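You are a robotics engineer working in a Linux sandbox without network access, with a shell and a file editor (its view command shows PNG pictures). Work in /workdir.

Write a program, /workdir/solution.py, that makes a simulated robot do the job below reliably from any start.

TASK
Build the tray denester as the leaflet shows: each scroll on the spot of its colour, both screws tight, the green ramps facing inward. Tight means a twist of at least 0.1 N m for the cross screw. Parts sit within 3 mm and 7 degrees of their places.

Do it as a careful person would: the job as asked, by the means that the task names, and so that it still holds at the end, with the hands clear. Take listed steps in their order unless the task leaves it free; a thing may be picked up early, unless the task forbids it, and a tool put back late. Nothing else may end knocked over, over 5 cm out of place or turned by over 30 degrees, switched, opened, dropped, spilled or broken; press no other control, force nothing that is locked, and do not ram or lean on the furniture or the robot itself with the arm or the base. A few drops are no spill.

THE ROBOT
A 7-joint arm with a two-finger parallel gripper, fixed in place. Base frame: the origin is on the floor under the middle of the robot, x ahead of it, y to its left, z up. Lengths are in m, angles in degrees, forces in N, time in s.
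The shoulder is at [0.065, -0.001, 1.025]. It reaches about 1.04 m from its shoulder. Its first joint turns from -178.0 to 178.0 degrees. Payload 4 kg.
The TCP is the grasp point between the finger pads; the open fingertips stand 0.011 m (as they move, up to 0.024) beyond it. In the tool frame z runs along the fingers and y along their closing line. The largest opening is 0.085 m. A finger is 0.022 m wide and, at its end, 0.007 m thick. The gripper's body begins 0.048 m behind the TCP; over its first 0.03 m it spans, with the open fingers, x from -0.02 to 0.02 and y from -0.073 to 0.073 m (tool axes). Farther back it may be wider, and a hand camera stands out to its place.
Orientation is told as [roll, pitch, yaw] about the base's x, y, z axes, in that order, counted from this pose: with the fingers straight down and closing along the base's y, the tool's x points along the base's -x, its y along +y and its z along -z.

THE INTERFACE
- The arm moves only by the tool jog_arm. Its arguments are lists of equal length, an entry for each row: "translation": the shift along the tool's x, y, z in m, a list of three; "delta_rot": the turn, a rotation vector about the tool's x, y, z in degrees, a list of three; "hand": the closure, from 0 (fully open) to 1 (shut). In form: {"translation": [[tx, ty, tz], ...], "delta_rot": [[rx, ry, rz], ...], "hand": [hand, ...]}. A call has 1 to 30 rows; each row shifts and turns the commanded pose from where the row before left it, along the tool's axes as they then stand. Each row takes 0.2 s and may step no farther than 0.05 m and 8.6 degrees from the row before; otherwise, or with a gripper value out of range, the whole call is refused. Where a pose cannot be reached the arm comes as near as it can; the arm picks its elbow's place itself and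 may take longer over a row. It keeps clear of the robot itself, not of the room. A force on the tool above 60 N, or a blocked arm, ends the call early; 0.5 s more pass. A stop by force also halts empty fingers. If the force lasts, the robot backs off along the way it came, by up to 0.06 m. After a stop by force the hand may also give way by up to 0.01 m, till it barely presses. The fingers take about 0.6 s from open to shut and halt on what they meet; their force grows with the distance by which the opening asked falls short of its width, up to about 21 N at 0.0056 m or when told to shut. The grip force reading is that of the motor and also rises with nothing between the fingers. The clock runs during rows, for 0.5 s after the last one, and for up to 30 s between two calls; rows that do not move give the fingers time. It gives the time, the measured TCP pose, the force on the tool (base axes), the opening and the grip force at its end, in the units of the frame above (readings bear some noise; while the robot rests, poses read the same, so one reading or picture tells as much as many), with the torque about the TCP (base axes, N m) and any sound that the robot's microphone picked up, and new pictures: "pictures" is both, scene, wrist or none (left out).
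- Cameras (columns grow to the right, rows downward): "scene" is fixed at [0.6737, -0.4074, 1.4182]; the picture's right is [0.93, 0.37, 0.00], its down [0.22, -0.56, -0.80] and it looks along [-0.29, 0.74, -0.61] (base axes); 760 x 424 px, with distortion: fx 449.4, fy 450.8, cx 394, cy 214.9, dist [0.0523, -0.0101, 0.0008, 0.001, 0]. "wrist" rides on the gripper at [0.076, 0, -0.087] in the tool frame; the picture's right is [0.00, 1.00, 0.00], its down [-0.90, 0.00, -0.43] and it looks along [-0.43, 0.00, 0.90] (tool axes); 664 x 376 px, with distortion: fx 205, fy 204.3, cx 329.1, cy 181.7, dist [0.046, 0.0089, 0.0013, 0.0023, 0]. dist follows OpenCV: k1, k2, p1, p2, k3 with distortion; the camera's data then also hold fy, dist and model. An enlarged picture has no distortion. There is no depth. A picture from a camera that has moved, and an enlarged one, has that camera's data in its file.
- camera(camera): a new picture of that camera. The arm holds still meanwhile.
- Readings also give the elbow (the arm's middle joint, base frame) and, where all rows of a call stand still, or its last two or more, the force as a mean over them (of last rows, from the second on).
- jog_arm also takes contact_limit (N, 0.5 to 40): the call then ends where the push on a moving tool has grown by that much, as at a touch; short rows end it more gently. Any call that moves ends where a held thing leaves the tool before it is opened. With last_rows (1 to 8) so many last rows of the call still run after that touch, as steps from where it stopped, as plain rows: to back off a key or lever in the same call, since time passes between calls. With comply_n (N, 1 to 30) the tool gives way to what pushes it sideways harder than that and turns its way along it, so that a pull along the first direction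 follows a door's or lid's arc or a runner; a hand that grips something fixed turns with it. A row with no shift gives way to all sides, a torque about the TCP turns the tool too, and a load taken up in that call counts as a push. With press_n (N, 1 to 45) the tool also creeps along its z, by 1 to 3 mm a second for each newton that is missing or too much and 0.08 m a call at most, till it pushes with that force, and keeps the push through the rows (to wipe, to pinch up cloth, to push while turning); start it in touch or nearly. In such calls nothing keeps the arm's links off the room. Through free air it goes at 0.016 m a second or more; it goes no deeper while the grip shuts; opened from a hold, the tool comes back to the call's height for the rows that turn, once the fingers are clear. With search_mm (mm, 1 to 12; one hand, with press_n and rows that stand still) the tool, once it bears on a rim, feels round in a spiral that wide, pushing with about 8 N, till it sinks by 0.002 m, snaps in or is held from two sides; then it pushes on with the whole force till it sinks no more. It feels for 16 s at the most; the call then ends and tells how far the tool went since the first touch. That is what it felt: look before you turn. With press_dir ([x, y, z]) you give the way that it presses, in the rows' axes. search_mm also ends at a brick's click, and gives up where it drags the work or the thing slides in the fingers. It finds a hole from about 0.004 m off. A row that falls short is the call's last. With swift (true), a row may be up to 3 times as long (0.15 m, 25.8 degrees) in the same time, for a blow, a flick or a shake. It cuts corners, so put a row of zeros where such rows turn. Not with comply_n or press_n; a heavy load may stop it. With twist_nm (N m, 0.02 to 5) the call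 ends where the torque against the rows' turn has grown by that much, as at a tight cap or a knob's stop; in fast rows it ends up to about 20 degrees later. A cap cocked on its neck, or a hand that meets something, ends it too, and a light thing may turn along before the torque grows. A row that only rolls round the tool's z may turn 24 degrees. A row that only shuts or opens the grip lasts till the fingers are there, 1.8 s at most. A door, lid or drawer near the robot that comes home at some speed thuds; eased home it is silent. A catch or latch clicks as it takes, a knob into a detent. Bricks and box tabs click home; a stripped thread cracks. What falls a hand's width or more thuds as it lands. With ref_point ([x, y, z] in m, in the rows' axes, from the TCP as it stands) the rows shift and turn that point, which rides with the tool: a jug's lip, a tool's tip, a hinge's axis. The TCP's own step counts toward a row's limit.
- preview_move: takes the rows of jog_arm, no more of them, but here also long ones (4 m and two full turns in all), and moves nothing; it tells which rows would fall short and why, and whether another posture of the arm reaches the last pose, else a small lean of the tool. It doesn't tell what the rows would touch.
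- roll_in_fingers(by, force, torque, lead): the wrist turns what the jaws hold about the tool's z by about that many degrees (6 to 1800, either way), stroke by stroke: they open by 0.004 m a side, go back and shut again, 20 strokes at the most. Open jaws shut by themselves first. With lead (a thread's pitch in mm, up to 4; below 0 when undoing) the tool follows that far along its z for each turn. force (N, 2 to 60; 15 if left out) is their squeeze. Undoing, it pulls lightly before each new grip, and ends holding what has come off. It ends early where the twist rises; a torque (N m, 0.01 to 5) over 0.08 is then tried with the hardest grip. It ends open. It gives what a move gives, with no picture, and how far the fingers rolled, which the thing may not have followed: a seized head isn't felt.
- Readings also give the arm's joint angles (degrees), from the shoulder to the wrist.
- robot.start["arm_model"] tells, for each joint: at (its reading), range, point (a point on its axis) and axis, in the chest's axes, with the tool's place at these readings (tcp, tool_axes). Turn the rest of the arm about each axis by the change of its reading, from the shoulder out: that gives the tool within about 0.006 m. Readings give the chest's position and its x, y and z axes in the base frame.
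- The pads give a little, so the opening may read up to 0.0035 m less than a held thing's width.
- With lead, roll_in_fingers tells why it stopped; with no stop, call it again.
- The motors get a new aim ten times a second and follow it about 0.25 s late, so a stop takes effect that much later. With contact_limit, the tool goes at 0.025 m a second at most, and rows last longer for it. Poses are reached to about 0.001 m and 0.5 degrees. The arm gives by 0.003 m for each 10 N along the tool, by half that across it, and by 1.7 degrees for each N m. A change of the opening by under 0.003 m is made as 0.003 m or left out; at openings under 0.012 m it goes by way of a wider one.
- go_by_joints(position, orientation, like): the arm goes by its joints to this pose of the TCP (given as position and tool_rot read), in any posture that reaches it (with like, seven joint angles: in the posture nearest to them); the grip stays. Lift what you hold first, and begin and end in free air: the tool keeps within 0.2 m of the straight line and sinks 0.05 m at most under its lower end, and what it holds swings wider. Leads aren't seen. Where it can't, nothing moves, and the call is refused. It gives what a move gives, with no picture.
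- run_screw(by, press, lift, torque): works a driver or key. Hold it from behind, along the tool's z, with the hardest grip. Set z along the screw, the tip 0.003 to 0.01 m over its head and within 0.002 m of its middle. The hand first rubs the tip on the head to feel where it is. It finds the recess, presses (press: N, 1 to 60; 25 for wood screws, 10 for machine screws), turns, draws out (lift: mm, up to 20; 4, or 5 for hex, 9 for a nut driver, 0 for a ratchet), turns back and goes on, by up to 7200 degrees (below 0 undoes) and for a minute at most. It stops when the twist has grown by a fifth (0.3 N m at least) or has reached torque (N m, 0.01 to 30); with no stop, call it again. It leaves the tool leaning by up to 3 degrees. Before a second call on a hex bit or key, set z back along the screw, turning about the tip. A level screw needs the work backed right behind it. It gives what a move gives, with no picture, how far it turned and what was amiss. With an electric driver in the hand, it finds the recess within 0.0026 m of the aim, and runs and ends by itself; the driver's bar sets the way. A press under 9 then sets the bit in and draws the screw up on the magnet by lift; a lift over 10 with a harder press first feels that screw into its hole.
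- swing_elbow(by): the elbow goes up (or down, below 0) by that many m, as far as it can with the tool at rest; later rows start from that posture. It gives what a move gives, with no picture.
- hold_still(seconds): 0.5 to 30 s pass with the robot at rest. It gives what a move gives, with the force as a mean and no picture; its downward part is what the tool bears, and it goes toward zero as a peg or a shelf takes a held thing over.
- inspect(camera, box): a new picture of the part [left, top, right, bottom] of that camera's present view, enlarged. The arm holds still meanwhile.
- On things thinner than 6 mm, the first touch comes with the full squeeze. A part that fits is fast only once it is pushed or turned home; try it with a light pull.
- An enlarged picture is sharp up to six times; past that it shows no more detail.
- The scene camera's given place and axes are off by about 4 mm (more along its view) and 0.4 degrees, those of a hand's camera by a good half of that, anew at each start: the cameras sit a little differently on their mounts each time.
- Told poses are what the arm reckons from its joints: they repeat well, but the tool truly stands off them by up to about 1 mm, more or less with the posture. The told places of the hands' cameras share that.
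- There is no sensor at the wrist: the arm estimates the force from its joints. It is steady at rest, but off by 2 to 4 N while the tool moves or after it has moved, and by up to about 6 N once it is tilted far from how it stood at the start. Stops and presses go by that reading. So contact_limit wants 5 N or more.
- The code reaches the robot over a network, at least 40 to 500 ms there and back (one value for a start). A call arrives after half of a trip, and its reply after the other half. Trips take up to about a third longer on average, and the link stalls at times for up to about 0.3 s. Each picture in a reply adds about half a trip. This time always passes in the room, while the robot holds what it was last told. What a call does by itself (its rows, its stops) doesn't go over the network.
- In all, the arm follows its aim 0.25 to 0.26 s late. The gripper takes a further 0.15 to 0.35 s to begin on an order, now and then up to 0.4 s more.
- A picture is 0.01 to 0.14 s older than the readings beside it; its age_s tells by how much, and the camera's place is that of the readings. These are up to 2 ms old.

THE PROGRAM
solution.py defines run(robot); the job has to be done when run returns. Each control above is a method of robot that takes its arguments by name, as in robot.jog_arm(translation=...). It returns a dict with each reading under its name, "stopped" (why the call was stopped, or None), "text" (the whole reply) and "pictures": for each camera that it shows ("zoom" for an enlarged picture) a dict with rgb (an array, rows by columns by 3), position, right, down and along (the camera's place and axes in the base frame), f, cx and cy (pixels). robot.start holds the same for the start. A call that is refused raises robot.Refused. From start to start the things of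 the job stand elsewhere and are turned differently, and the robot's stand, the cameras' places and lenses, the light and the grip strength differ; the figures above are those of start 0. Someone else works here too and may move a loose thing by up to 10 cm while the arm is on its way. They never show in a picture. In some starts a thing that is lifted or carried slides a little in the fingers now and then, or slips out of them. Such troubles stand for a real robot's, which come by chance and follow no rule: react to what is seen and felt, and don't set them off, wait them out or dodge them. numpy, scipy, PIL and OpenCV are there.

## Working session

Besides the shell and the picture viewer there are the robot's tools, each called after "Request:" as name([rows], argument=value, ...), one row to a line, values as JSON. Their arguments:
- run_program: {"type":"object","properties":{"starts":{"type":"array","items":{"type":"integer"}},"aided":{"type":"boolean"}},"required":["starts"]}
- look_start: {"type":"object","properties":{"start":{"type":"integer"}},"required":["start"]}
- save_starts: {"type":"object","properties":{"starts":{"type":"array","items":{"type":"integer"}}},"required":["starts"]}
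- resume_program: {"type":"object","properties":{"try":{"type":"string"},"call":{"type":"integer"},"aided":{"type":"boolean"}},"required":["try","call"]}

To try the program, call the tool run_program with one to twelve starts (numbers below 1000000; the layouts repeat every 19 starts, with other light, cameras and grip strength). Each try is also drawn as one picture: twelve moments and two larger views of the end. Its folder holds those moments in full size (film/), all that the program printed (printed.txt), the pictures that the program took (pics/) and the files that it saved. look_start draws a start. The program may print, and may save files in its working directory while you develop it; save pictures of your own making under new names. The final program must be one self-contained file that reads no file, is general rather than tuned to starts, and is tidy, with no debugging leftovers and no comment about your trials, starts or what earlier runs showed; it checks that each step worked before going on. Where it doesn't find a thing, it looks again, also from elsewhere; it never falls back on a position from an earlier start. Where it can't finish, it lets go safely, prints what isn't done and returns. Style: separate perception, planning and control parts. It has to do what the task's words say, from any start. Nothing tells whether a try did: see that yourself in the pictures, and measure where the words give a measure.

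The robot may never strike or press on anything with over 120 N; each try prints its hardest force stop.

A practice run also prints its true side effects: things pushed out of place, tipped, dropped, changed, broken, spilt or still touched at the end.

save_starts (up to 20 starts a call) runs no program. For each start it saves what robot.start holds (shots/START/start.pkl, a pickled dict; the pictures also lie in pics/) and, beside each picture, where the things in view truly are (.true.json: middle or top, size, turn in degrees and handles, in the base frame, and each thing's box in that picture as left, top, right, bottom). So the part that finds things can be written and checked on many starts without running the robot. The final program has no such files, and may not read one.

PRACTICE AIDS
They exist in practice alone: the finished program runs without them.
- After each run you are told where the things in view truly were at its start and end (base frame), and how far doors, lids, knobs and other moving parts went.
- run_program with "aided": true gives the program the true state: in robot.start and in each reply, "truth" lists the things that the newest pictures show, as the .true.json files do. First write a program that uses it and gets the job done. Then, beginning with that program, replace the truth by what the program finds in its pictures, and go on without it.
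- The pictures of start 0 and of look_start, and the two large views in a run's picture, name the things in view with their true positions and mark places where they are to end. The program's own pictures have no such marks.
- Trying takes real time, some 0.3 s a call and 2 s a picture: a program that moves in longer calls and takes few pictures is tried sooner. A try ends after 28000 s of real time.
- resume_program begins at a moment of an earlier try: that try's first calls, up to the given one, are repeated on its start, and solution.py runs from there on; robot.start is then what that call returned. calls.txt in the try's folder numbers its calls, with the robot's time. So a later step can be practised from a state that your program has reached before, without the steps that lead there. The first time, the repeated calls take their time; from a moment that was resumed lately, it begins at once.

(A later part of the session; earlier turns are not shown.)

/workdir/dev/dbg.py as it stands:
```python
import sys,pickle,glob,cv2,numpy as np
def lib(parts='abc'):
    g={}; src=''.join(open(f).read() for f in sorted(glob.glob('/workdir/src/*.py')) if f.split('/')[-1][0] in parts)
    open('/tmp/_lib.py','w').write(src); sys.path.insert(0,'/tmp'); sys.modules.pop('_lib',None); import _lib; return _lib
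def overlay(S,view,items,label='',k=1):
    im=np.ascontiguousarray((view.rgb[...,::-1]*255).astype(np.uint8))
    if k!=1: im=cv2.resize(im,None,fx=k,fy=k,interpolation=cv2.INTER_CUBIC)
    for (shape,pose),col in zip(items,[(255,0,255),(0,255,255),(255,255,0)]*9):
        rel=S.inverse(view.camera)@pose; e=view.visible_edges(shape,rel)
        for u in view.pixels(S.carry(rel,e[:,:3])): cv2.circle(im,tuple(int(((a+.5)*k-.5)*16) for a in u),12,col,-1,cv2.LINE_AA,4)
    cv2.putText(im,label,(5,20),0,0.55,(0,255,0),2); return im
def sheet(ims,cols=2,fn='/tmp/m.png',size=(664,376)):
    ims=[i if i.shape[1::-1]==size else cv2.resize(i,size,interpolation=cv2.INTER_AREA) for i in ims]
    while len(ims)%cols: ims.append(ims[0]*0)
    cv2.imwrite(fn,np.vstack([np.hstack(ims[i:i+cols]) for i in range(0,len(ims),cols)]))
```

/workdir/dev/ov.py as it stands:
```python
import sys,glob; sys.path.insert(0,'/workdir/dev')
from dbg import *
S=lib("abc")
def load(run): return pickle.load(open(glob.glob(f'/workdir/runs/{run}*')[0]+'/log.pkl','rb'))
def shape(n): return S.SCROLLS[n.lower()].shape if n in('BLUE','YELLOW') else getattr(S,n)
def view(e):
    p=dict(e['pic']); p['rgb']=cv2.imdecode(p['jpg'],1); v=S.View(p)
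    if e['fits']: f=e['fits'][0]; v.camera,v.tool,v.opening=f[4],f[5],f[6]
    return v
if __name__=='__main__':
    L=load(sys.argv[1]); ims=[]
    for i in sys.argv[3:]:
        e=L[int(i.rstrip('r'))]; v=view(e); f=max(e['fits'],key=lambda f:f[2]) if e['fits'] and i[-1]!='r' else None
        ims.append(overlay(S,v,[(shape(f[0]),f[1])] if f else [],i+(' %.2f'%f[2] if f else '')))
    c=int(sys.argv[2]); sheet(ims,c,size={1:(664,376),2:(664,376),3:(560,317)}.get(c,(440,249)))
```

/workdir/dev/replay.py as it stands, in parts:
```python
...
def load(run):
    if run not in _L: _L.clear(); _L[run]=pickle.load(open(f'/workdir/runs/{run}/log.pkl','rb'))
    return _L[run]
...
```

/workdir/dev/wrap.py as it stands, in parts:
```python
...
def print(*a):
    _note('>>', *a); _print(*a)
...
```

```bash
cd /workdir && for r in 040_start116 040_start113 040_start114; do echo "### $r"; awk '/swing_driver/{c++} {a[NR]=$0; if($0~/swing_driver/) last=NR} END{for(i=last-7;i<=last+32&&i<=NR;i++) print a[i]}' runs/$r/log.txt | cut -c1-200; done
```

```text
### 040_start116
   Tz 0.06
376 t900  twist_at<resistance [413.2, 351.7, 979.3] [0.0, 0.8, 129.3] w31.6 F [-1.2, -0.7, 9.6] j [36, 81, -17, 72, -80]   
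   Tz 0.05
378 t903  go<move [412.8, 351.8, 989.6] [0.0, 0.8, 129.3] w31.6 F [0.6, 0.0, 1.2] j [36, 80, -17, 74, -80]   
379 t909  go<swing [423.3, 433.1, 989.2] [-0.1, 1.3, -45.1] w31.6 F [-1.3, -0.2, -0.1] j [-8, 63, 4, 79, 82]   
380 t911  go<move [423.0, 432.5, 934.1] [-0.1, 1.3, -45.2] w31.6 F [-0.2, 0.1, 0.7] j [-9, 69, 4, 70, 81]   
381 t912  go<move [408.4, 447.3, 933.8] [-0.1, 1.3, -45.2] w31.6 F [0.2, 0.6, -0.2] j [-7, 69, 3, 70, 80]   
382 t918  swing_driver<use_driver [375.1, 480.8, 908.8] [0.3, 60.2, -44.9] w31.6 F [0.8, 2.0, 1.4] j [-34, 75, -32, 66, 117]   
383 t919  go<move [375.4, 479.2, 970.3] [0.3, 59.9, -44.8] w31.6 F [1.4, 2.1, 0.6] j [-35, 73, -32, 70, 112]   
   held bring driver pic 90 sup 0.30 d [-12.7, -0.1, -0.6, -0.0, -22.3, 0.2] at [456.1, 398.0, 861.7]
385 t930  bring<set_down [481.6, 424.2, 947.7] [0.2, 60.0, -44.9] w31.6 F [0.4, 1.3, 1.5] j [-31, 52, -28, 87, 112]   
   held bring driver pic 91 sup 0.42 d [-11.6, -0.2, 1.1, 0.0, -15.0, -0.1] at [552.3, 353.8, 824.6]
387 t939  bring<set_down [588.3, 420.8, 850.6] [-28.8, 0.6, -129.6] w31.6 F [-1.7, 0.7, 0.4] j [-4, 19, -22, 97, 22]   
388 t946  bring<set_down [661.5, 324.9, 817.7] [8.5, 4.0, 145.8] w35.5 F [-1.6, -6.9, 1.1] j [19, 22, -11, 91, -62] STOP stopped in row 21: the force on the tool changed by as much as was asked; the c
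>> The driver: it met something on its way.
   Tz 0.81
390 t948  go<move [661.3, 324.5, 822.7] [8.7, 4.5, 145.9] w35.5 F [-3.5, -6.9, -1.9] j [19, 22, -10, 92, -62]   
   held bring driver pic 92 sup 0.07 d [0.1, -0.2, 0.0, 0.0, -0.0, -0.2] at [532.4, 415.6, 835.0]
>> The driver: it has shifted in the fingers.
   Tz 0.76
393 t952  go<move [661.5, 324.0, 829.7] [8.9, 4.5, 146.3] w35.2 F [-3.1, -6.2, -2.2] j [19, 20, -10, 93, -61]   
394 t962  bring<set_down [747.8, 208.7, 800.9] [-3.7, 17.3, 104.6] w32.9 F [-1.3, -0.2, 1.2] j [27, 30, -8, 78, -94]   
395 t965  feel<set_down [749.3, 208.2, 766.5] [-3.5, 18.0, 105.3] w31.9 F [-0.8, 0.3, 1.0] j [27, 30, -8, 75, -95] STOP stopped in row 15: the force on the tool changed by as much as was asked; the co
396 t967  open_to<release [749.2, 208.3, 766.5] [-3.6, 18.7, 105.3] w44.9 F [-1.1, 0.0, 1.4] j [27, 30, -8, 75, -95]   
397 t968  go<move [748.8, 207.2, 821.6] [-3.7, 18.7, 105.2] w44.9 F [-2.4, -0.1, 1.9] j [28, 27, -7, 80, -94]   
   fit look_at DRIVER pic 93 sup 0.67 d [7.8, 7.3, -0.1, -0.0, -0.0, -3.4] at [710.3, 361.2, 746.3]
== PART 8 end guide call 398
399 t970  open_to<find [748.7, 207.4, 821.4] [-3.6, 18.7, 105.3] w52.8 F [-2.5, -0.1, 1.9] j [28, 27, -7, 80, -94]   
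400 t975  go<travel [545.5, 96.1, 982.9] [-0.2, 0.0, -168.8] w52.8 F [-0.2, -0.7, 1.1] j [4, 81, -2, 70, 2]   
   fit sight BOARD pic 94 sup 0.98 d [-1.1, -0.3, -0.0, 0.0, 0.0, 0.4] at [569.4, 100.8, 739.8]
402 t976  open_to<pick [545.6, 96.2, 982.8] [-0.2, 0.0, -168.8] w52.8 F [-0.2, -0.7, 1.1] j [4, 81, -2, 70, 2]   
403 t982  go<travel [616.4, 104.3, 889.5] [-0.1, 0.0, -45.1] w52.8 F [-0.9, -0.2, 1.5] j [-22, 72, 17, 65, 112]   
   fit look_at GUIDE pic 95 sup 0.92 d [-0.3, -0.5, -0.2, 0.0, -0.2, 0.3] at [612.2, 107.3, 761.6]
405 t983  go<move [615.0, 104.1, 855.6] [0.1, -0.1, -44.6] w52.8 F [-2.2, -0.7, 2.0] j [-22, 75, 18, 60, 111]   
406 t986  feel<grasp [615.3, 104.3, 819.1] [0.0, 0.0, -44.6] w52.8 F [-0.4, 0.8, 1.1] j [-21, 77, 19, 56, 111]   
407 t988  open_to<close_on [615.4, 104.3, 819.4] [0.1, 0.0, -44.6] w40.0 F [-0.5, 0.9, 1.4] j [-21, 77, 19, 56, 111]   
408 t989  go<move [615.5, 104.2, 840.0] [0.1, 0.0, -44.6] w40.0 F [-0.7, 2.0, 0.8] j [-21, 76, 18, 59, 111]   
   held bring end guide pic 96 sup 0.83 d [-1.0, -0.1, 1.2, -0.3, 1.5, 0.1] at [612.3, 107.4, 781.1]
410 t1001  bring<lower_into [625.6, 302.5, 804.4] [0.0, 0.1, 179.1] w40.0 F [-1.6, -0.1, -0.5] j [13, 57, -12, 65, -22]   
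411 t1017  bring<lower_into [433.9, 575.1, 811.0] [0.2, 0.3, 134.8] w40.0 F [-1.0, 0.1, 1.4] j [23, 39, -21, 77, -93]   
### 040_start113
   Tz -0.07
381 t1018  twist_at<resistance [449.8, 391.1, 999.0] [-0.1, 0.6, -148.1] w31.9 F [0.1, 0.4, 4.6] j [26, 67, -15, 79, -2]   
   Tz -0.06
383 t1021  go<move [449.5, 391.5, 1010.0] [0.0, 0.7, -148.1] w31.9 F [0.4, -0.4, -2.2] j [26, 65, -15, 81, -2]   
384 t1025  go<swing [462.3, 469.8, 1008.1] [-0.3, 1.0, -45.0] w31.9 F [1.3, -0.7, -1.8] j [2, 43, -3, 90, 87]   
385 t1027  go<move [461.3, 470.1, 954.4] [-0.1, 1.1, -44.9] w31.9 F [-0.7, 0.8, -0.4] j [2, 52, -2, 81, 87]   
386 t1028  go<move [447.4, 483.8, 953.9] [-0.1, 0.8, -44.9] w31.9 F [1.7, -0.2, -1.1] j [2, 51, -2, 81, 85]   
387 t1034  swing_driver<use_driver [405.1, 526.2, 923.8] [0.1, 63.2, -44.5] w31.9 F [-0.2, 3.4, -2.9] j [-24, 60, -40, 77, 116]   
388 t1036  go<move [404.7, 526.3, 985.4] [0.3, 62.6, -44.4] w31.9 F [0.7, 2.9, -4.3] j [-24, 58, -41, 81, 111]   
   held bring driver pic 88 sup 0.33 d [0.9, 0.5, 0.5, -0.0, 16.5, -0.4] at [428.6, 505.9, 814.8]
390 t1048  bring<set_down [543.3, 503.6, 891.3] [-33.4, 29.8, -103.3] w31.9 F [0.4, 1.6, -2.1] j [-7, 29, -36, 89, 59]   
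   held bring driver pic 89 sup 0.10 d [-0.0, 0.7, -0.1, 0.0, 0.0, -1.1] at [512.4, 360.8, 804.1]
>> The driver: it has shifted in the fingers.
   Tz 0.03
393 t1051  go<move [543.3, 502.8, 898.6] [-33.4, 29.9, -103.3] w31.9 F [0.2, 1.8, -2.8] j [-7, 28, -36, 89, 58]   
394 t1061  bring<set_down [666.5, 405.1, 832.7] [-25.7, 6.8, -145.7] w31.9 F [-0.8, 0.2, -2.1] j [7, 27, -34, 82, 19]   
395 t1072  bring<set_down [828.0, 232.7, 796.1] [-21.0, 7.0, 135.6] w31.9 F [-0.6, -0.4, -0.7] j [26, 41, -36, 53, -43]   
396 t1075  feel<set_down [828.0, 232.1, 778.5] [-21.0, 6.8, 135.7] w31.9 F [0.0, -1.2, 0.8] j [25, 41, -36, 52, -42] STOP stopped in row 9: the force on the tool changed by as much as was asked; the c
397 t1076  open_to<release [828.0, 232.1, 778.4] [-21.0, 6.8, 135.7] w41.2 F [0.8, -0.7, 0.1] j [25, 41, -36, 52, -42]   
398 t1078  go<move [827.5, 231.8, 832.5] [-20.9, 6.8, 135.7] w41.2 F [-0.1, -0.4, -0.7] j [26, 39, -34, 57, -44]   
   fit look_at DRIVER pic 90 sup 0.26 d [3.6, -8.1, -0.0, 0.0, 0.0, -3.5] at [708.7, 368.5, 746.4]
400 t1081  open_to<search [828.4, 231.6, 833.0] [-21.0, 6.8, 135.7] w85.3 F [-0.2, 0.0, -0.1] j [26, 38, -34, 57, -44]   
401 t1085  go<travel [542.7, 374.4, 960.5] [-3.8, 11.7, -170.2] w85.3 F [0.8, -0.7, -0.9] j [22, 73, -13, 60, -18]   
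402 t1089  go<travel [179.0, 557.4, 982.5] [0.3, -0.2, -102.0] w85.3 F [0.3, 0.7, -1.4] j [5, 62, -3, 78, 2]   
   fit sight BOARD pic 91 sup 0.95 d [0.0, 0.3, -0.0, 0.0, 0.0, 0.1] at [185.0, 582.0, 739.9]
   fit sight BOARD pic 91 sup 0.53 d [-1.0, 2.0, -0.0, 0.0, 0.0, -3.9] at [119.5, 662.0, 739.9]
   fit sight BOARD pic 91 sup 0.44 d [-12.1, 5.4, -0.0, 0.0, -0.0, 8.1] at [243.1, 511.0, 739.9]
404 t1096  go<travel [628.6, 122.7, 982.0] [-0.1, 0.2, -167.7] w85.3 F [1.4, -0.4, -0.9] j [25, 60, -16, 81, 10]   
   fit sight BOARD pic 92 sup 0.92 d [-0.7, 0.0, -0.0, 0.0, -0.0, -0.0] at [652.3, 128.4, 739.9]
406 t1102  go<travel [720.9, 209.7, 953.9] [0.1, 0.0, 86.7] w85.3 F [1.1, 0.4, -0.1] j [36, 7, -35, 106, -108]   
407 t1103 swing_elbow lift_elbow<travel<stand_back [721.2, 209.8, 954.4] [0.1, 0.0, 86.7] w85.3 F [0.9, 0.4, -0.2] j [36, 7, -35, 106, -108]   
409 t1109  go<travel [703.6, 256.8, 953.8] [0.1, 0.0, -158.3] w85.3 F [0.4, 0.6, -2.2] j [29, 10, -27, 104, 2]   
411 t1114  go<travel [683.3, 303.9, 954.2] [0.1, -0.1, -43.3] w85.3 F [-1.3, 0.4, -0.5] j [27, 10, -25, 104, 113]   
   REC driver pic 93 r140 0.80 [795, 285, 751] ax[0.74, -0.67, 0.07] off4 ; 0.80 [795, 284, 752] ax[0.74, -0.67, 0.05] off3
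413 t1140  go<travel [703.1, 252.3, 954.4] [-0.2, 0.1, -162.2] w85.3 F [0.3, 1.9, -1.4] j [31, 13, -28, 102, 0]   
414 t1144  go<travel [722.0, 203.8, 954.5] [0.0, 0.1, 86.3] w85.3 F [0.8, 1.1, -0.9] j [41, 9, -38, 105, -107]   
415 t1146 swing_elbow lift_elbow<travel<stand_back [721.9, 203.8, 954.4] [0.1, 0.1, 86.3] w85.3 F [0.7, 1.3, -1.0] j [41, 9, -38, 105, -107]   
417 t1151  go<travel [706.6, 250.6, 953.9] [0.1, 0.0, -158.8] w85.3 F [1.1, 0.6, -1.1] j [33, 8, -31, 105, 2]   
419 t1157  go<travel [687.0, 295.8, 954.0] [-0.1, -0.1, -43.8] w85.3 F [-0.8, 0.7, -0.9] j [25, 8, -23, 105, 112]   
   REC driver pic 96 r62 0.78 [795, 284, 751] ax[0.73, -0.68, 0.08] off4 ; 0.76 [794, 285, 752] ax[0.73, -0.67, 0.09] off4
### 040_start114
411 t1100  twist_at<resistance [445.6, 384.5, 985.9] [-0.1, 0.8, 79.5] w31.6 F [-1.1, -1.1, 5.8] j [62, 69, -37, 86, -118]   
   Tz -0.17
413 t1103  go<move [445.5, 384.2, 996.4] [-0.2, 0.9, 79.5] w31.6 F [-0.9, -0.2, -2.5] j [62, 68, -37, 88, -119]   
414 t1107  go<swing [452.0, 425.7, 995.1] [-0.4, -0.8, -162.9] w31.6 F [-0.8, -0.2, -2.0] j [34, 58, -22, 85, -16]   
415 t1111  go<swing [458.2, 467.6, 996.0] [0.1, 2.0, -45.3] w31.6 F [0.0, -0.5, -1.8] j [9, 47, -8, 87, 89]   
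416 t1113  go<move [458.0, 467.8, 940.2] [0.0, 2.0, -44.8] w31.6 F [-0.3, 0.2, -1.5] j [8, 55, -8, 78, 90]   
417 t1114  go<move [444.4, 481.6, 940.4] [0.0, 1.9, -44.8] w31.6 F [0.9, -1.3, -1.5] j [7, 54, -7, 78, 88]   
418 t1120  swing_driver<use_driver [412.3, 513.5, 919.1] [0.1, 55.0, -45.1] w31.6 F [-0.2, 1.2, -1.9] j [-15, 62, -42, 77, 116]   
419 t1122  go<move [412.4, 513.1, 981.2] [-0.2, 54.5, -45.4] w31.6 F [-0.8, 1.5, -3.1] j [-15, 58, -41, 81, 110]   
   held bring driver pic 99 sup 0.53 d [1.4, -0.1, -2.7, -0.0, -1.8, -0.2] at [460.6, 465.4, 839.3]
421 t1132  bring<set_down [519.4, 505.1, 921.5] [-33.5, 28.8, -100.1] w31.6 F [-0.3, 2.3, -2.9] j [-2, 29, -39, 93, 59]   
   held bring driver pic 100 sup 0.68 d [1.0, 0.2, -2.3, 0.0, 3.3, 0.2] at [480.6, 390.0, 822.8]
423 t1144  bring<set_down [600.1, 335.6, 821.8] [-23.8, -10.0, -162.5] w31.6 F [-1.3, 1.5, -1.1] j [16, 49, -38, 81, 8]   
424 t1154  bring<set_down [760.1, 219.8, 775.7] [-3.0, -6.0, 100.1] w31.6 F [-0.5, 0.6, -1.2] j [36, 27, -42, 80, -85]   
425 t1155 swing_elbow lift_elbow<bring<set_down [760.3, 219.7, 775.8] [-3.1, -6.0, 100.1] w31.6 F [-0.7, 0.6, -1.8] j [32, 27, -37, 79, -86]   
426 t1157  feel<set_down [759.7, 219.7, 765.4] [-2.9, -6.0, 100.1] w31.6 F [-0.9, 0.8, 0.2] j [31, 27, -37, 78, -85] STOP stopped in row 6: the force on the tool changed by as much as was asked; the c
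427 t1159  open_to<release [759.6, 219.7, 765.2] [-2.9, -6.0, 100.1] w40.9 F [-1.0, 1.0, -0.4] j [31, 27, -37, 78, -85]   
428 t1161  go<move [760.0, 220.1, 820.1] [-3.0, -6.0, 100.1] w40.9 F [-0.2, 0.5, -0.5] j [31, 23, -36, 84, -88]   
   fit look_at DRIVER pic 101 sup 0.54 d [-0.7, 2.3, -0.0, -0.0, 0.1, -0.1] at [731.2, 372.4, 746.2]
== PART 8 end guide call 429
430 t1163  open_to<find [759.9, 220.2, 819.9] [-2.9, -6.0, 100.1] w52.8 F [-0.1, 0.6, -0.1] j [31, 23, -36, 84, -88]   
431 t1168  go<travel [593.6, 132.4, 983.2] [0.1, -0.1, -166.0] w52.8 F [0.1, 0.8, -0.1] j [19, 68, -11, 77, 8]   
   fit sight BOARD pic 102 sup 0.99 d [1.1, -4.7, -0.0, 0.0, 0.0, 0.1] at [617.9, 137.6, 739.8]
433 t1170  open_to<pick [593.6, 132.5, 983.0] [0.1, -0.1, -166.0] w52.8 F [0.0, 0.8, -0.2] j [19, 68, -11, 77, 8]   
434 t1175  go<travel [665.1, 137.6, 889.8] [0.1, -0.2, -50.8] w52.8 F [0.5, -0.3, -1.6] j [-9, 58, 7, 71, 112]   
   fit look_at GUIDE pic 103 sup 0.92 d [0.7, -0.1, -0.2, 0.0, -0.2, 0.2] at [661.2, 140.4, 761.6]
436 t1176  go<move [663.8, 136.5, 855.4] [0.1, -0.2, -50.8] w52.8 F [-0.3, 0.0, -0.5] j [-9, 61, 8, 67, 111]   
437 t1180  feel<grasp [664.2, 137.1, 819.5] [0.1, -0.2, -50.8] w52.8 F [-0.4, -0.7, -0.1] j [-7, 63, 7, 62, 112]   
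438 t1182  open_to<close_on [664.5, 137.0, 820.4] [0.1, -0.2, -50.8] w40.0 F [0.0, -0.4, 1.8] j [-7, 63, 7, 62, 112]   
439 t1183  go<move [664.2, 137.1, 839.5] [0.1, -0.2, -50.8] w40.0 F [0.0, -0.2, -1.7] j [-7, 62, 7, 65, 112]   
   held bring end guide pic 104 sup 0.81 d [-0.2, 0.5, 0.2, -0.2, 1.0, 0.1] at [661.0, 141.4, 780.6]
441 t1189  bring<lower_into [602.1, 168.6, 833.4] [0.1, -0.3, -78.4] w40.0 F [0.5, -0.1, -1.4] j [-1, 76, 1, 56, 83]   
   held bring end guide pic 105 sup 0.79 d [-0.1, 0.5, 0.2, -0.0, 0.0, 0.1] at [601.3, 173.1, 774.4]
443 t1200  bring<lower_into [448.9, 289.4, 805.6] [0.1, 0.1, -149.1] w40.0 F [0.1, -0.8, -1.4] j [17, 97, -16, 44, 8]   
444 t1210  bring<lower_into [316.2, 434.2, 842.4] [0.0, 0.1, 173.2] w40.0 F [0.0, -0.6, -2.2] j [30, 92, -24, 53, -45]   
   held bring end guide pic 106 sup 0.71 d [-0.1, 0.5, 0.1, -0.0, 0.0, 0.1] at [321.2, 433.6, 783.5]
446 t1218  bring<lower_into [399.5, 509.9, 850.0] [0.2, 0.1, 147.2] w40.0 F [-0.8, 0.0, -1.3] j [36, 64, -30, 70, -70]   
   held bring end guide pic 107 sup 0.81 d [0.0, 0.7, -0.2, 0.0, 0.0, -0.1] at [403.6, 506.8, 791.4]
448 t1222  bring<lower_into [431.0, 494.8, 849.5] [0.1, 0.1, 135.3] w40.0 F [-2.1, 0.6, -0.3] j [38, 62, -32, 71, -79]   
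449 t1224 swing_elbow lift_elbow<bring<lower_into [431.2, 495.0, 850.1] [0.1, 0.0, 135.3] w40.0 F [-1.0, 0.5, -0.8] j [25, 62, -21, 68, -84]   
```

```bash
cd /workdir && python dev/pics.py 3 040_start116:90 040_start116:91 040_start116:92 040_start113:88 040_start113:89 040_start114:100; cat dev/pics.py | head -40
```

```text
040_start116:90 cross screwdriver [0.393, 0.462, 0.919] [0.204, 0.034, 0.031] tcp [0.3754, 0.4792, 0.9703]
040_start116:91 cross screwdriver [0.495, 0.41, 0.895] [0.204, 0.034, 0.031] tcp [0.4816, 0.4242, 0.9477]
040_start116:92 cross screwdriver [0.609, 0.345, 0.806] [0.204, 0.034, 0.031] tcp [0.6613, 0.3245, 0.8227]
040_start114:100 cross screwdriver [0.504, 0.467, 0.886] [0.204, 0.034, 0.031] tcp [0.5194, 0.5051, 0.9215]
"""pics.py COLS run:idx[r] ... -> /tmp/m.png"""
import sys; sys.path.insert(0,'/workdir/dev')
from ov import *
ims=[]; C={}
for a in sys.argv[2:]:
    run,i=a.split(':')
    if '_' not in run: run='031_start'+run
    if run not in C: C[run]=load(run)
    e=C[run][int(i.rstrip('r'))]; v=view(e); f=max(e['fits'][:2],key=lambda f:f[2]) if e['fits'] and i[-1]!='r' else None
    ims.append(overlay(S,v,[(shape(f[0]),f[1])] if f and f[0] else [],a+(' %.2f'%f[2] if f else '')))
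    for t in e['truth'] or []:
        if e['fits'] and np.linalg.norm(1000*np.array(t['centre'])-1000*np.array(e['position']))<60: print(a,t['name'],t['centre'],t.get('size'),'tcp',e['position'])
c=int(sys.argv[1]); sheet(ims,c,size={1:(664,376),2:(664,376),3:(560,317)}.get(c,(440,249)))
```

View /tmp/m.png

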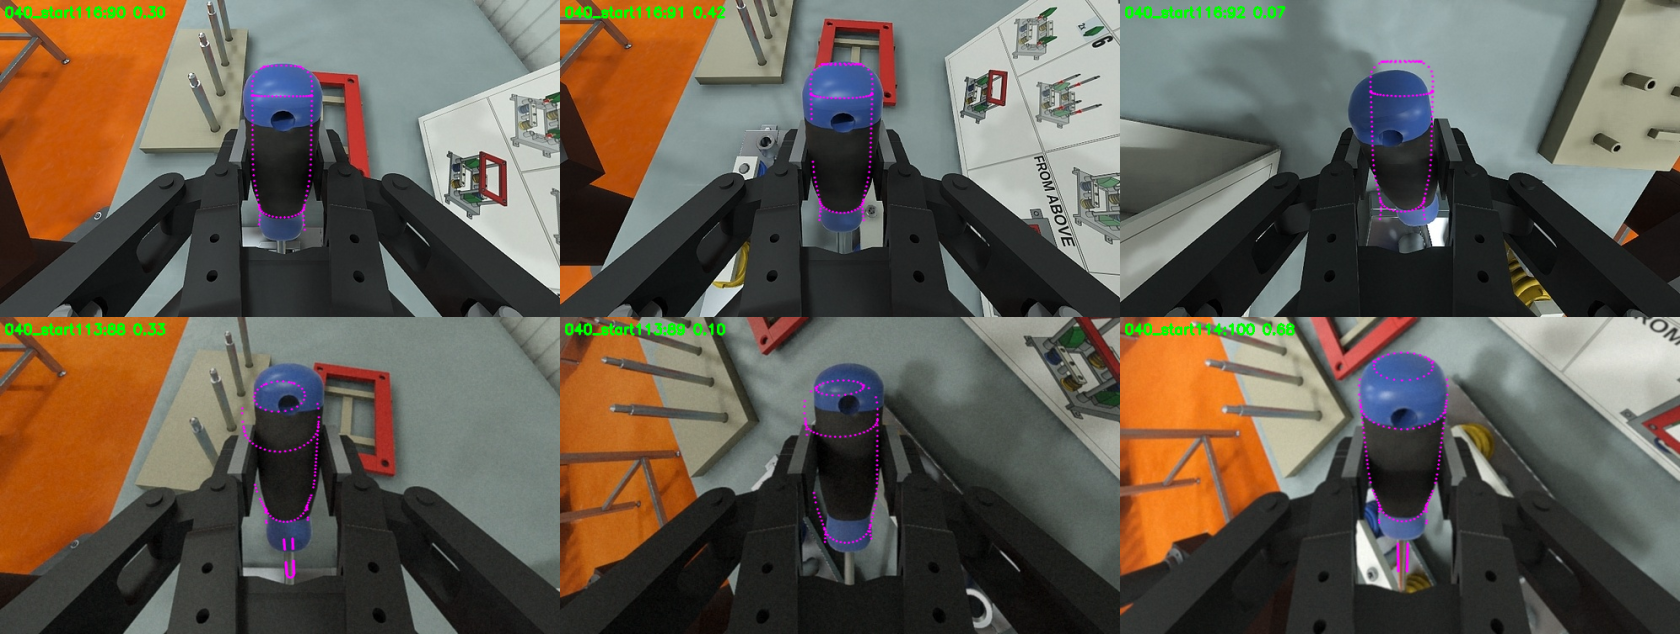

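```bash
cd /workdir && cat dev/ov.py | head -50; sed -n 1,200p dev/x_trace.py | head -90; ls runs | tr '\n' ' ' | cut -c1-1500
```

```text
import sys,glob; sys.path.insert(0,'/workdir/dev')
from dbg import *
S=lib("abc")
def load(run): return pickle.load(open(glob.glob(f'/workdir/runs/{run}*')[0]+'/log.pkl','rb'))
def shape(n): return S.SCROLLS[n.lower()].shape if n in('BLUE','YELLOW') else getattr(S,n)
def view(e):
    p=dict(e['pic']); p['rgb']=cv2.imdecode(p['jpg'],1); v=S.View(p)
    if e['fits']: f=e['fits'][0]; v.camera,v.tool,v.opening=f[4],f[5],f[6]
    return v
if __name__=='__main__':
    L=load(sys.argv[1]); ims=[]
    for i in sys.argv[3:]:
        e=L[int(i.rstrip('r'))]; v=view(e); f=max(e['fits'],key=lambda f:f[2]) if e['fits'] and i[-1]!='r' else None
        ims.append(overlay(S,v,[(shape(f[0]),f[1])] if f else [],i+(' %.2f'%f[2] if f else '')))
    c=int(sys.argv[2]); sheet(ims,c,size={1:(664,376),2:(664,376),3:(560,317)}.get(c,(440,249)))

# ---- dev: trace of recoveries
_rec = recognise
def recognise(views, kind, point, radius, relief, niches):
    r = _rec(views, kind, point, radius, relief, niches)
    T = [t for e in _LOG[-3:] for t in (e['truth'] or []) if kind.name.split()[-1] in t['name']]
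    def d(p):
        m = carry(p, kind.whole.middle[None])[0]
        return '%s ax%s off%s' % (np.round(m).astype(int).tolist(), np.round(p[:3, 2], 2).tolist(), min([round(length(m - 1000 * np.array(t['centre']))) for t in T] or [-1]))
    _note('   REC', kind.name, 'pic', _N[0] - 3, 'r%.0f' % radius, ' ; '.join('%.2f %s' % (m, d(p)) for m, p in r[:2]))
    _LOG[-1]['rec'] = dict(kind=kind.name, point=point, radius=radius, found=r[:5], views=[(v.camera, v.tool, v.opening) for v in views],
        state=(_JOB[-1].workplace.base, _JOB[-1].workplace.leaflet, [h.pose for h in _JOB[-1].workplace.holders], [(p.rest, p.placed, p.last_near) for p in _JOB[-1].workplace.parts + [_JOB[-1].workplace.driver]]))
    return r
_ret = Planner.retrieval
def _r(self, part, pose):
    g, laid = _ret(self, part, pose)
    _note('   PLAN', part.kind.name, 'none' if g is None else ('home' if laid is None else 'lay') + ' w%.0f/%.0f lean%.0f' % (g.width, g.opening, angle_between(g.tool[:3, 2], -UP)), 'base-rel', np.round(untwist(inverse(self.workplace.base) @ pose)).astype(int).tolist())
    return g, laid
Planner.retrieval = _r
_per = Job.persist
def _p(self, part, step):
    _note('== PART', (self.workplace.parts + [self.workplace.driver]).index(part), part.kind.name, 'call', self.arm.robot.k); _per(self, part, step)
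Job.persist = _p
002_start0 003_start0 004_start0 005_start0 006_start0 007_start0 008_start0 009_start0 010_start0 011_start0 012_start0 013_start0 014_start0 015_start0 016_start0 017_start0 018_start0 019_start0 020_start0 021_start0 022_start0 022_start1 022_start2 023_start2 024_start2 025_start1 026_start1 027_start11 027_start3 027_start4 027_start5 027_start6 027_start8 028_start1 028_start5 028_start6 029_start11 029_start2 029_start3 029_start4 029_start5 029_start8 030_start20 030_start21 030_start26 030_start28 030_start30 030_start32 030_start33 030_start35 030_start36 030_start37 031_start40 031_start41 031_start42 031_start43 031_start44 031_start45 031_start46 031_start47 031_start48 031_start49 031_start50 031_start51 032_start52 032_start53 032_start54 032_start55 032_start56 032_start57 032_start58 032_start59 032_start60 032_start61 032_start62 032_start63 033_start58 034_start64 034_start65 034_start66 034_start67 034_start68 034_start69 034_start70 034_start71 034_start72 034_start73 034_start74 034_start75 035_start68 035_start76 035_start77 035_start78 035_start79 035_start80 036_start68 036_start79 036_start81 036_start82 036_start83 036_start84 036_start85 036_start86 036_start87 036_start88 036_start89 036_start90 037_start100 037_start101 037_start102 037_start91 037_start92 037_start93 037_start94 037_start95 037_start96 037_start97 037_start98 037_start99 038_start101 038_start103 038_start104 038_start105 038_start106 038_start107 038_start108 038_start109 038_s
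```

```bash
cd /workdir && sed -n 1,257p src/c_perception.py
```

```text
# ======================================================================================
# Perception
# ======================================================================================

# Hue (from, to), saturation (from, to), brightness (from, to).
COLOURS = {
    "blue": (200, 250, 0.40, 1.0, 0.10, 1.0),
    "yellow": (34, 66, 0.60, 1.0, 0.20, 1.0),
    "green": (95, 165, 0.40, 1.0, 0.10, 1.0),
    "red": (340, 372, 0.50, 1.0, 0.15, 1.0),
    "tan": (15, 70, 0.17, 0.60, 0.15, 1.0),
    "dark": (0, 360, 0.0, 0.50, 0.0, 0.27),
}


def sight_lines(edges, eye):
    return edges[:, None, :3] + (eye - edges[:, None, :3]) * np.geomspace(0.003, 0.9, 70)[:, None]


class View:
    """A picture with its camera's pose: the told one, or that of `mount` on the hand at `tool`."""

    def __init__(self, picture, tool=None, mount=None, opening=0.0):
        if tool is None:
            axes = np.column_stack([picture[name] for name in ("right", "down", "along")])
            self.camera = rigid(Rotation.from_matrix(axes).as_matrix(), 1000 * np.array(picture["position"]))
        else:
            self.camera = tool @ mount
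        self.rgb = np.asarray(picture["rgb"], np.float32) / 255
        self.focal = np.array([picture["f"], picture.get("fy", picture["f"])])
        self.middle = np.array([picture["cx"], picture["cy"]])
        self.lens = picture.get("dist")
        self.size = np.array(self.rgb.shape[1::-1])
        self.tool, self.opening = tool, opening
        self.screens = []  # shapes, with their poses, that may hide what is looked for
        self.fields, self.masks = {}, {}
        self.blot = np.zeros(self.rgb.shape[:2], np.float32)  # where the edges of known things were taken out

    def pixels(self, points):
        """Where points, given in the camera's frame, show."""
        depth = np.maximum(points[..., 2], 1e-3)
        a, b = np.clip(points[..., 0] / depth, -5, 5), np.clip(points[..., 1] / depth, -5, 5)
        if self.lens is not None:
            k1, k2, p1, p2, k3 = self.lens
            r = a * a + b * b
            gain = np.maximum(1 + r * (k1 + r * (k2 + r * k3)), 0.7)
            a, b = (a * gain + 2 * p1 * a * b + p2 * (r + 2 * a * a),
                    b * gain + 2 * p2 * a * b + p1 * (r + 2 * b * b))
        return np.stack([a, b], -1) * self.focal + self.middle

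    def project(self, points):
        return self.pixels(carry(inverse(self.camera), points))

    def inside(self, pixels, margin=0):
        return ((pixels >= margin) & (pixels <= self.size - 1 - margin)).all(-1)

    @cached_property
    def lab(self):
        lab = cv2.cvtColor(self.rgb, cv2.COLOR_RGB2Lab) * np.float32([1, 1.5, 1.5])
        return cv2.GaussianBlur(lab, (0, 0), 1.0)

    @cached_property
    def slopes(self):
        return [cv2.Sobel(self.lab, -1, *order, scale=0.25) for order in ((1, 0), (0, 1))]

    @cached_property
    def grain(self):
        """The contrast from which on an edge counts."""
        return max(1.5, 2.5 * float(np.median(length(self.slopes[0], axis=2))))

    @cached_property
    def hsv(self):
        """Hue, saturation and brightness, with the colour cast taken out."""
        rgb = cv2.GaussianBlur(self.rgb, (0, 0), 0.7)
        top, bottom = rgb.max(2), rgb.min(2)
        grey = rgb[(bottom > 0.7 * top) & (top > 0.2) & (top < 0.9)]
        if len(grey) > 1000:
            rgb = rgb / np.median(grey / grey.mean(1, keepdims=True), axis=0)
        return np.moveaxis(cv2.cvtColor(np.clip(rgb, 0, 1), cv2.COLOR_RGB2HSV), -1, 0)

    def mask(self, colour):
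        """Where a colour shows; "glint" stands for the many small contrasts on shiny metal."""
        if colour == "glint":
            return np.float32(np.hypot(*(slope[..., 0] for slope in self.slopes)) > 1.5 * self.grain)
        if colour not in self.masks:
            hue, saturation, value = self.hsv
            h0, h1, s0, s1, v0, v1 = COLOURS[colour]
            self.masks[colour] = np.float32(((hue - h0) % 360 <= h1 - h0) & (saturation >= s0) & (saturation <= s1)
                                            & (value >= v0) & (value <= v1))
        return self.masks[colour]

    def without(self, bodies):
        """A copy from which the edges of known things and the leaflet's print are taken out."""
        view, sheet = copy(self), np.zeros_like(self.blot)
        view.blot, view.fields, view.grain = np.zeros_like(self.blot), {}, self.grain
        for shape, pose in bodies:
            relative = inverse(self.camera) @ pose
            if shape is LEAFLET:
                points = carry(relative, LEAFLET_FACE)
                if (points[:, 2] > 30).any():
                    cv2.fillConvexPoly(sheet, cv2.convexHull(np.int32(self.pixels(points[points[:, 2] > 30]))), 1)
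            elif len(edges := self.visible_edges(Shape(shape.matter, shape.marks), relative)):
                ends = [self.pixels(carry(relative, edges[:, :3] + far * edges[:, 3:])) for far in (-2.5, 2.5)]
                width = 1 + int(2.5 * np.median(self.scale(relative, edges)))
                cv2.polylines(view.blot, np.int32(np.stack(ends, 1).round()), False, 1, width)
        view.slopes = [slope * ((1 - view.blot) * (1 - sheet))[..., None] for slope in self.slopes]
        return view

    def visible_edges(self, shape, relative):
        """The edges that show of a shape whose pose in the camera's frame is `relative`."""
        eye = inverse(relative)[:3, 3]
        edges = shape.edges(eye)
        edges = edges[self.inside(self.pixels(carry(relative, edges[:, :3])), 4)]
        rays = sight_lines(edges, eye)
        hidden = shape.contains(rays).any(1)
        rays = carry(self.camera @ relative, rays)
        for screen, pose in self.screens:
            hidden |= screen.contains(carry(inverse(pose), rays)).any(1)
        if self.tool is not None:
            hidden |= (finger_gap(carry(inverse(self.tool), rays), self.opening) < 0).any(1)
        return edges[~hidden]

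    def traces(self, edges, relative):
        """The pixels of edges and the directions across them."""
        here = self.pixels(carry(relative, edges[:, :3]))
        along = unit(self.pixels(carry(relative, edges[:, :3] + 0.1 * edges[:, 3:])) - here)
        return here, along[..., ::-1] * [1, -1]

    def nearest_edges(self, here, across, reach):
        """How far across from each pixel the picture has an edge, and whether it has one."""
        steps = np.arange(-np.ceil(reach) - 1.5, np.ceil(reach) + 1.6, 0.5)
        along = across[:, ::-1] * [1, -1]
        spots = (here[:, None, None] + across[:, None, None] * steps[:, None, None]
                 + along[:, None, None] * np.array([-1.5, 0, 1.5])[:, None])
        profile = np.stack([map_coordinates(self.lab[..., k], [spots[..., 1], spots[..., 0]], order=1,
                                            mode="nearest").mean(2) for k in range(3)], -1)
        contrast = length(profile[:, 4:] - profile[:, :-4], axis=2)
        before, peak, after, steps = contrast[:, :-2], contrast[:, 1:-1], contrast[:, 2:], steps[3:-3]
        merit = np.sqrt(peak) * np.exp(-(steps / reach) ** 2)
        merit *= (peak >= before) & (peak > after) & (peak > self.grain)
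        best = np.arange(len(here)), merit.argmax(1)
        fine = 0.25 * (before - after) / np.minimum(before + after - 2 * peak, -1e-6)
        return (steps + fine)[best], merit[best] > 0

    def scale(self, relative, edges):
        """Pixels to a mm at these edges."""
        return self.focal[0] / np.maximum(carry(relative, edges[:, :3])[:, 2], 20)

    def support(self, shape, pose, slack=0.45):
        """The share of a shape's edges that the picture bears out."""
        relative = inverse(self.camera) @ pose
        edges = self.visible_edges(shape, relative)
        if len(edges) < 12:
            return 0.0
        tolerance = np.maximum(1.0, slack * self.scale(relative, edges))
        here, across = self.traces(edges, relative)
        offset, found = self.nearest_edges(here, across, tolerance.mean() + 0.5)
        slope_x, slope_y = (cv2.remap(s, np.float32(here + across * offset[:, None])[None], None, cv2.INTER_LINEAR)[0]
                            for s in self.slopes)
        crosswise = length(slope_x * across[:, :1] + slope_y * across[:, 1:], axis=1)
        lengthwise = length(slope_x * across[:, 1:] - slope_y * across[:, :1], axis=1)
        return float(np.mean(found & (abs(offset) < tolerance) & (crosswise > 1.7 * lengthwise)))

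    def grain_field(self, blur, point):
        """The doubled direction across the picture's edges, blurred by so many mm at a point."""
        sigma = max(0.7, round(2 * blur * self.scale(inverse(self.camera), point[None])[0]) / 2)
        if sigma not in self.fields:
            gx, gy = self.slopes
            xx, yy, xy = (gx * gx).sum(2), (gy * gy).sum(2), (gx * gy).sum(2)
            weight = 1 / (xx + yy + (2 * self.grain) ** 2)
            self.fields[sigma] = cv2.GaussianBlur(np.dstack([(xx - yy) * weight, 2 * xy * weight]), (0, 0), sigma)
        return self.fields[sigma]

    def agreement(self, edges, trials, field):
        """How well edges, at each of many poses, run with a field of the picture's edges."""
        scores = []
        for batch in np.array_split(trials, 1 + len(trials) // 2000):
            here, across = self.traces(edges[::1 + len(edges) // 160], inverse(self.camera) @ batch)
            found = cv2.remap(field, np.float32(here), None, cv2.INTER_LINEAR)
            nx, ny = across[..., 0], across[..., 1]
            scores.append((found[..., 0] * (nx * nx - ny * ny) + found[..., 1] * 2 * nx * ny).mean(1))
        return np.concatenate(scores)

    def rank(self, shape, pose, trials, blur):
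        """The poses among `trials`, all near `pose`, by how well their edges meet the picture's."""
        edges = self.visible_edges(shape, inverse(self.camera) @ pose)
        if len(edges) < 12:
            return trials
        field = self.grain_field(blur, carry(pose, edges[:, :3]).mean(0))
        return trials[np.argsort(-self.agreement(edges, trials, field))]

    def sample(self, image, points):
        return cv2.remap(image, np.float32(self.project(points)), None, cv2.INTER_LINEAR)


def adjust(views, shape, relatives, spread, reaches):
    """Fits values so that a shape's edges meet those of the views.

    `relatives(values)` gives the shape's pose in each camera's frame, `spread` how far each value
    may be from zero, and `reaches` how far (mm) edges are looked for in each round.
    """
    spread = np.maximum(spread, 1e-4)
    values = np.zeros(len(spread))
    for reach in reaches:
        matches = []
        for view, relative in zip(views, relatives(values)):
            edges = view.visible_edges(shape, relative)
            if len(edges) < 12:
                return values
            scale = view.scale(relative, edges)
            here, across = view.traces(edges, relative)
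            offset, found = view.nearest_edges(here, across, max(1.5, reach * np.median(scale)))
            matches.append((edges[found, :3], (here + across * offset[:, None])[found],
                            (across / scale[:, None])[found]))

        def misfit(trial):
            return np.concatenate([((view.pixels(carry(relative, points)) - target) * across).sum(1)
                                   for view, relative, (points, target, across)
                                   in zip(views, relatives(trial), matches)])

        error = misfit(values)
        slope = np.column_stack([(misfit(values + 0.01 * step) - error) / 0.01 for step in np.eye(len(values))])
        change = np.zeros(len(values))
        for _ in range(6):
            weight = 1 / (1 + ((error + slope @ change) / (0.3 * reach)) ** 2) / 0.5 ** 2
            change = -np.linalg.solve(slope.T * weight @ slope + np.diag(spread ** -2),
                                      slope.T * weight @ error + values / spread ** 2)
        values += change
    return values


def fit(view, shape, guess, spread, search=(), frame=None):
    """The pose near `guess` at which a shape meets the picture, and the support for it.

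    `spread` and `search` are shifts and turns along the axes of `frame` (the shape's own if left
    out): how freely the fit may move, and the values that are tried first.
    """
    frame = guess if frame is None else frame
    own = inverse(frame) @ guess
    starts = [frame]
    if len(search):
        step = max(1.0, min(np.diff(np.unique(search[0])), default=1.0))
        ranked = view.rank(shape, guess, frame @ twist(list(product(*search))) @ own, 0.5 * step)
        probe, starts = shape.outline[::1 + len(shape.outline) // 12], []
        for trial in ranked[:300]:
            gaps = (length(carry(trial, probe) - carry(start @ own, probe), axis=1).max() for start in starts)
            if len(starts) < 3 and all(gap > 2.5 * step for gap in gaps):
                starts.append(trial @ inverse(own))
    results = []
    for start in starts:
        seen = inverse(view.camera) @ start
        values = adjust([view], shape, lambda v: [seen @ twist(v) @ own], spread, (2.0, 1.2, 0.8, 0.6))
        pose = start @ twist(values) @ own
        results.append((pose, view.support(shape, pose)))
    return max(results, key=lambda result: result[1])
```

```bash
cd /workdir && sed -n 1,200p dev/wrap.py | grep -n "held" -B2 -A12 | head -70; python - <<'EOF'
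import pickle
L=pickle.load(open('/workdir/runs/040_start116/log.pkl','rb'))
e=L[91]; print(e.keys()); print([t for t in e['truth'] if 'driver' in t['name']]); print(len(e['fits']),[type(x) for x in e['fits'][0]])
EOF
```

```text
14-def fit(view, shape, guess, spread, search=(), frame=None):
15-    pose, support = _fit(view, shape, guess, spread, search, frame)
16:    if _sys._getframe(1).f_code.co_name == 'fit_held': return pose, support
17-    fr = guess if frame is None else frame
18-    d = untwist(inverse(fr) @ pose @ inverse(guess) @ fr)
19-    _note('   fit', _sys._getframe(1).f_code.co_name, _NAMES.get(id(shape)), 'pic', _N[0] - 1, 'sup %.2f' % support, 'd', np.round(d, 1).tolist(), 'at', np.round(pose[:3, 3], 1).tolist())
20-    _LOG[-1]['fits'].append((_NAMES.get(id(shape)), pose, support, guess, view.camera, view.tool, view.opening))
21-    return pose, support
22:_fit_held = fit_held
23:def fit_held(view, kind, guess, play):
24:    pose, support = _fit_held(view, kind, guess, play)
25-    fr = view.tool @ at(z=14)
26-    d = untwist(inverse(fr) @ pose @ inverse(guess) @ fr)
27:    _note('   held', _sys._getframe(2).f_code.co_name, kind.name, 'pic', _N[0] - 1, 'sup %.2f' % support, 'd', np.round(d, 1).tolist(), 'at', np.round(pose[:3, 3], 1).tolist())
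28-    _LOG[-1]['fits'].append((_NAMES.get(id(kind.whole)), pose, support, guess, view.camera, view.tool, view.opening))
29-    return pose, support
30-class _Robot:
31-    def __init__(s, r): s.r = r; s.start = r.start; s.Refused = r.Refused; s.k = 0; s.last = r.start
32-    def __getattr__(s, name):
33-        def call(**kw):
34-            if s.last['time'] - s.start['time'] > 3200: raise SystemError('time cap')
35-            r = getattr(s.r, name)(**kw); s.k += 1
36-            if name in ('camera', 'inspect'):
37-                pic = dict(list(r['pictures'].values())[0])
38-                pic['jpg'] = cv2.imencode('.jpg', pic.pop('rgb'), [cv2.IMWRITE_JPEG_QUALITY, 95])[1]
39-                _LOG.append(dict(pic=pic, call=s.k, cam=kw['camera'], fits=[], truth=r.get('truth'), position=s.last['position'], tool_rot=s.last['tool_rot'], width=s.last['gripper_width'])); _N[0] += 1
dict_keys(['pic', 'call', 'cam', 'fits', 'truth', 'position', 'tool_rot', 'width'])
[{'name': 'cross screwdriver', 'centre': [0.495, 0.41, 0.895], 'size': [0.204, 0.034, 0.031], 'yaw': -46.0, 'tilt': 66, 'foot_top_z': [0.795, 0.996], 'handles': [[0.478, 0.427, 0.947]]}]
1 [<class 'str'>, <class 'numpy.ndarray'>, <class 'float'>, <class 'numpy.ndarray'>, <class 'numpy.ndarray'>, <class 'numpy.ndarray'>, <class 'float'>]
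```

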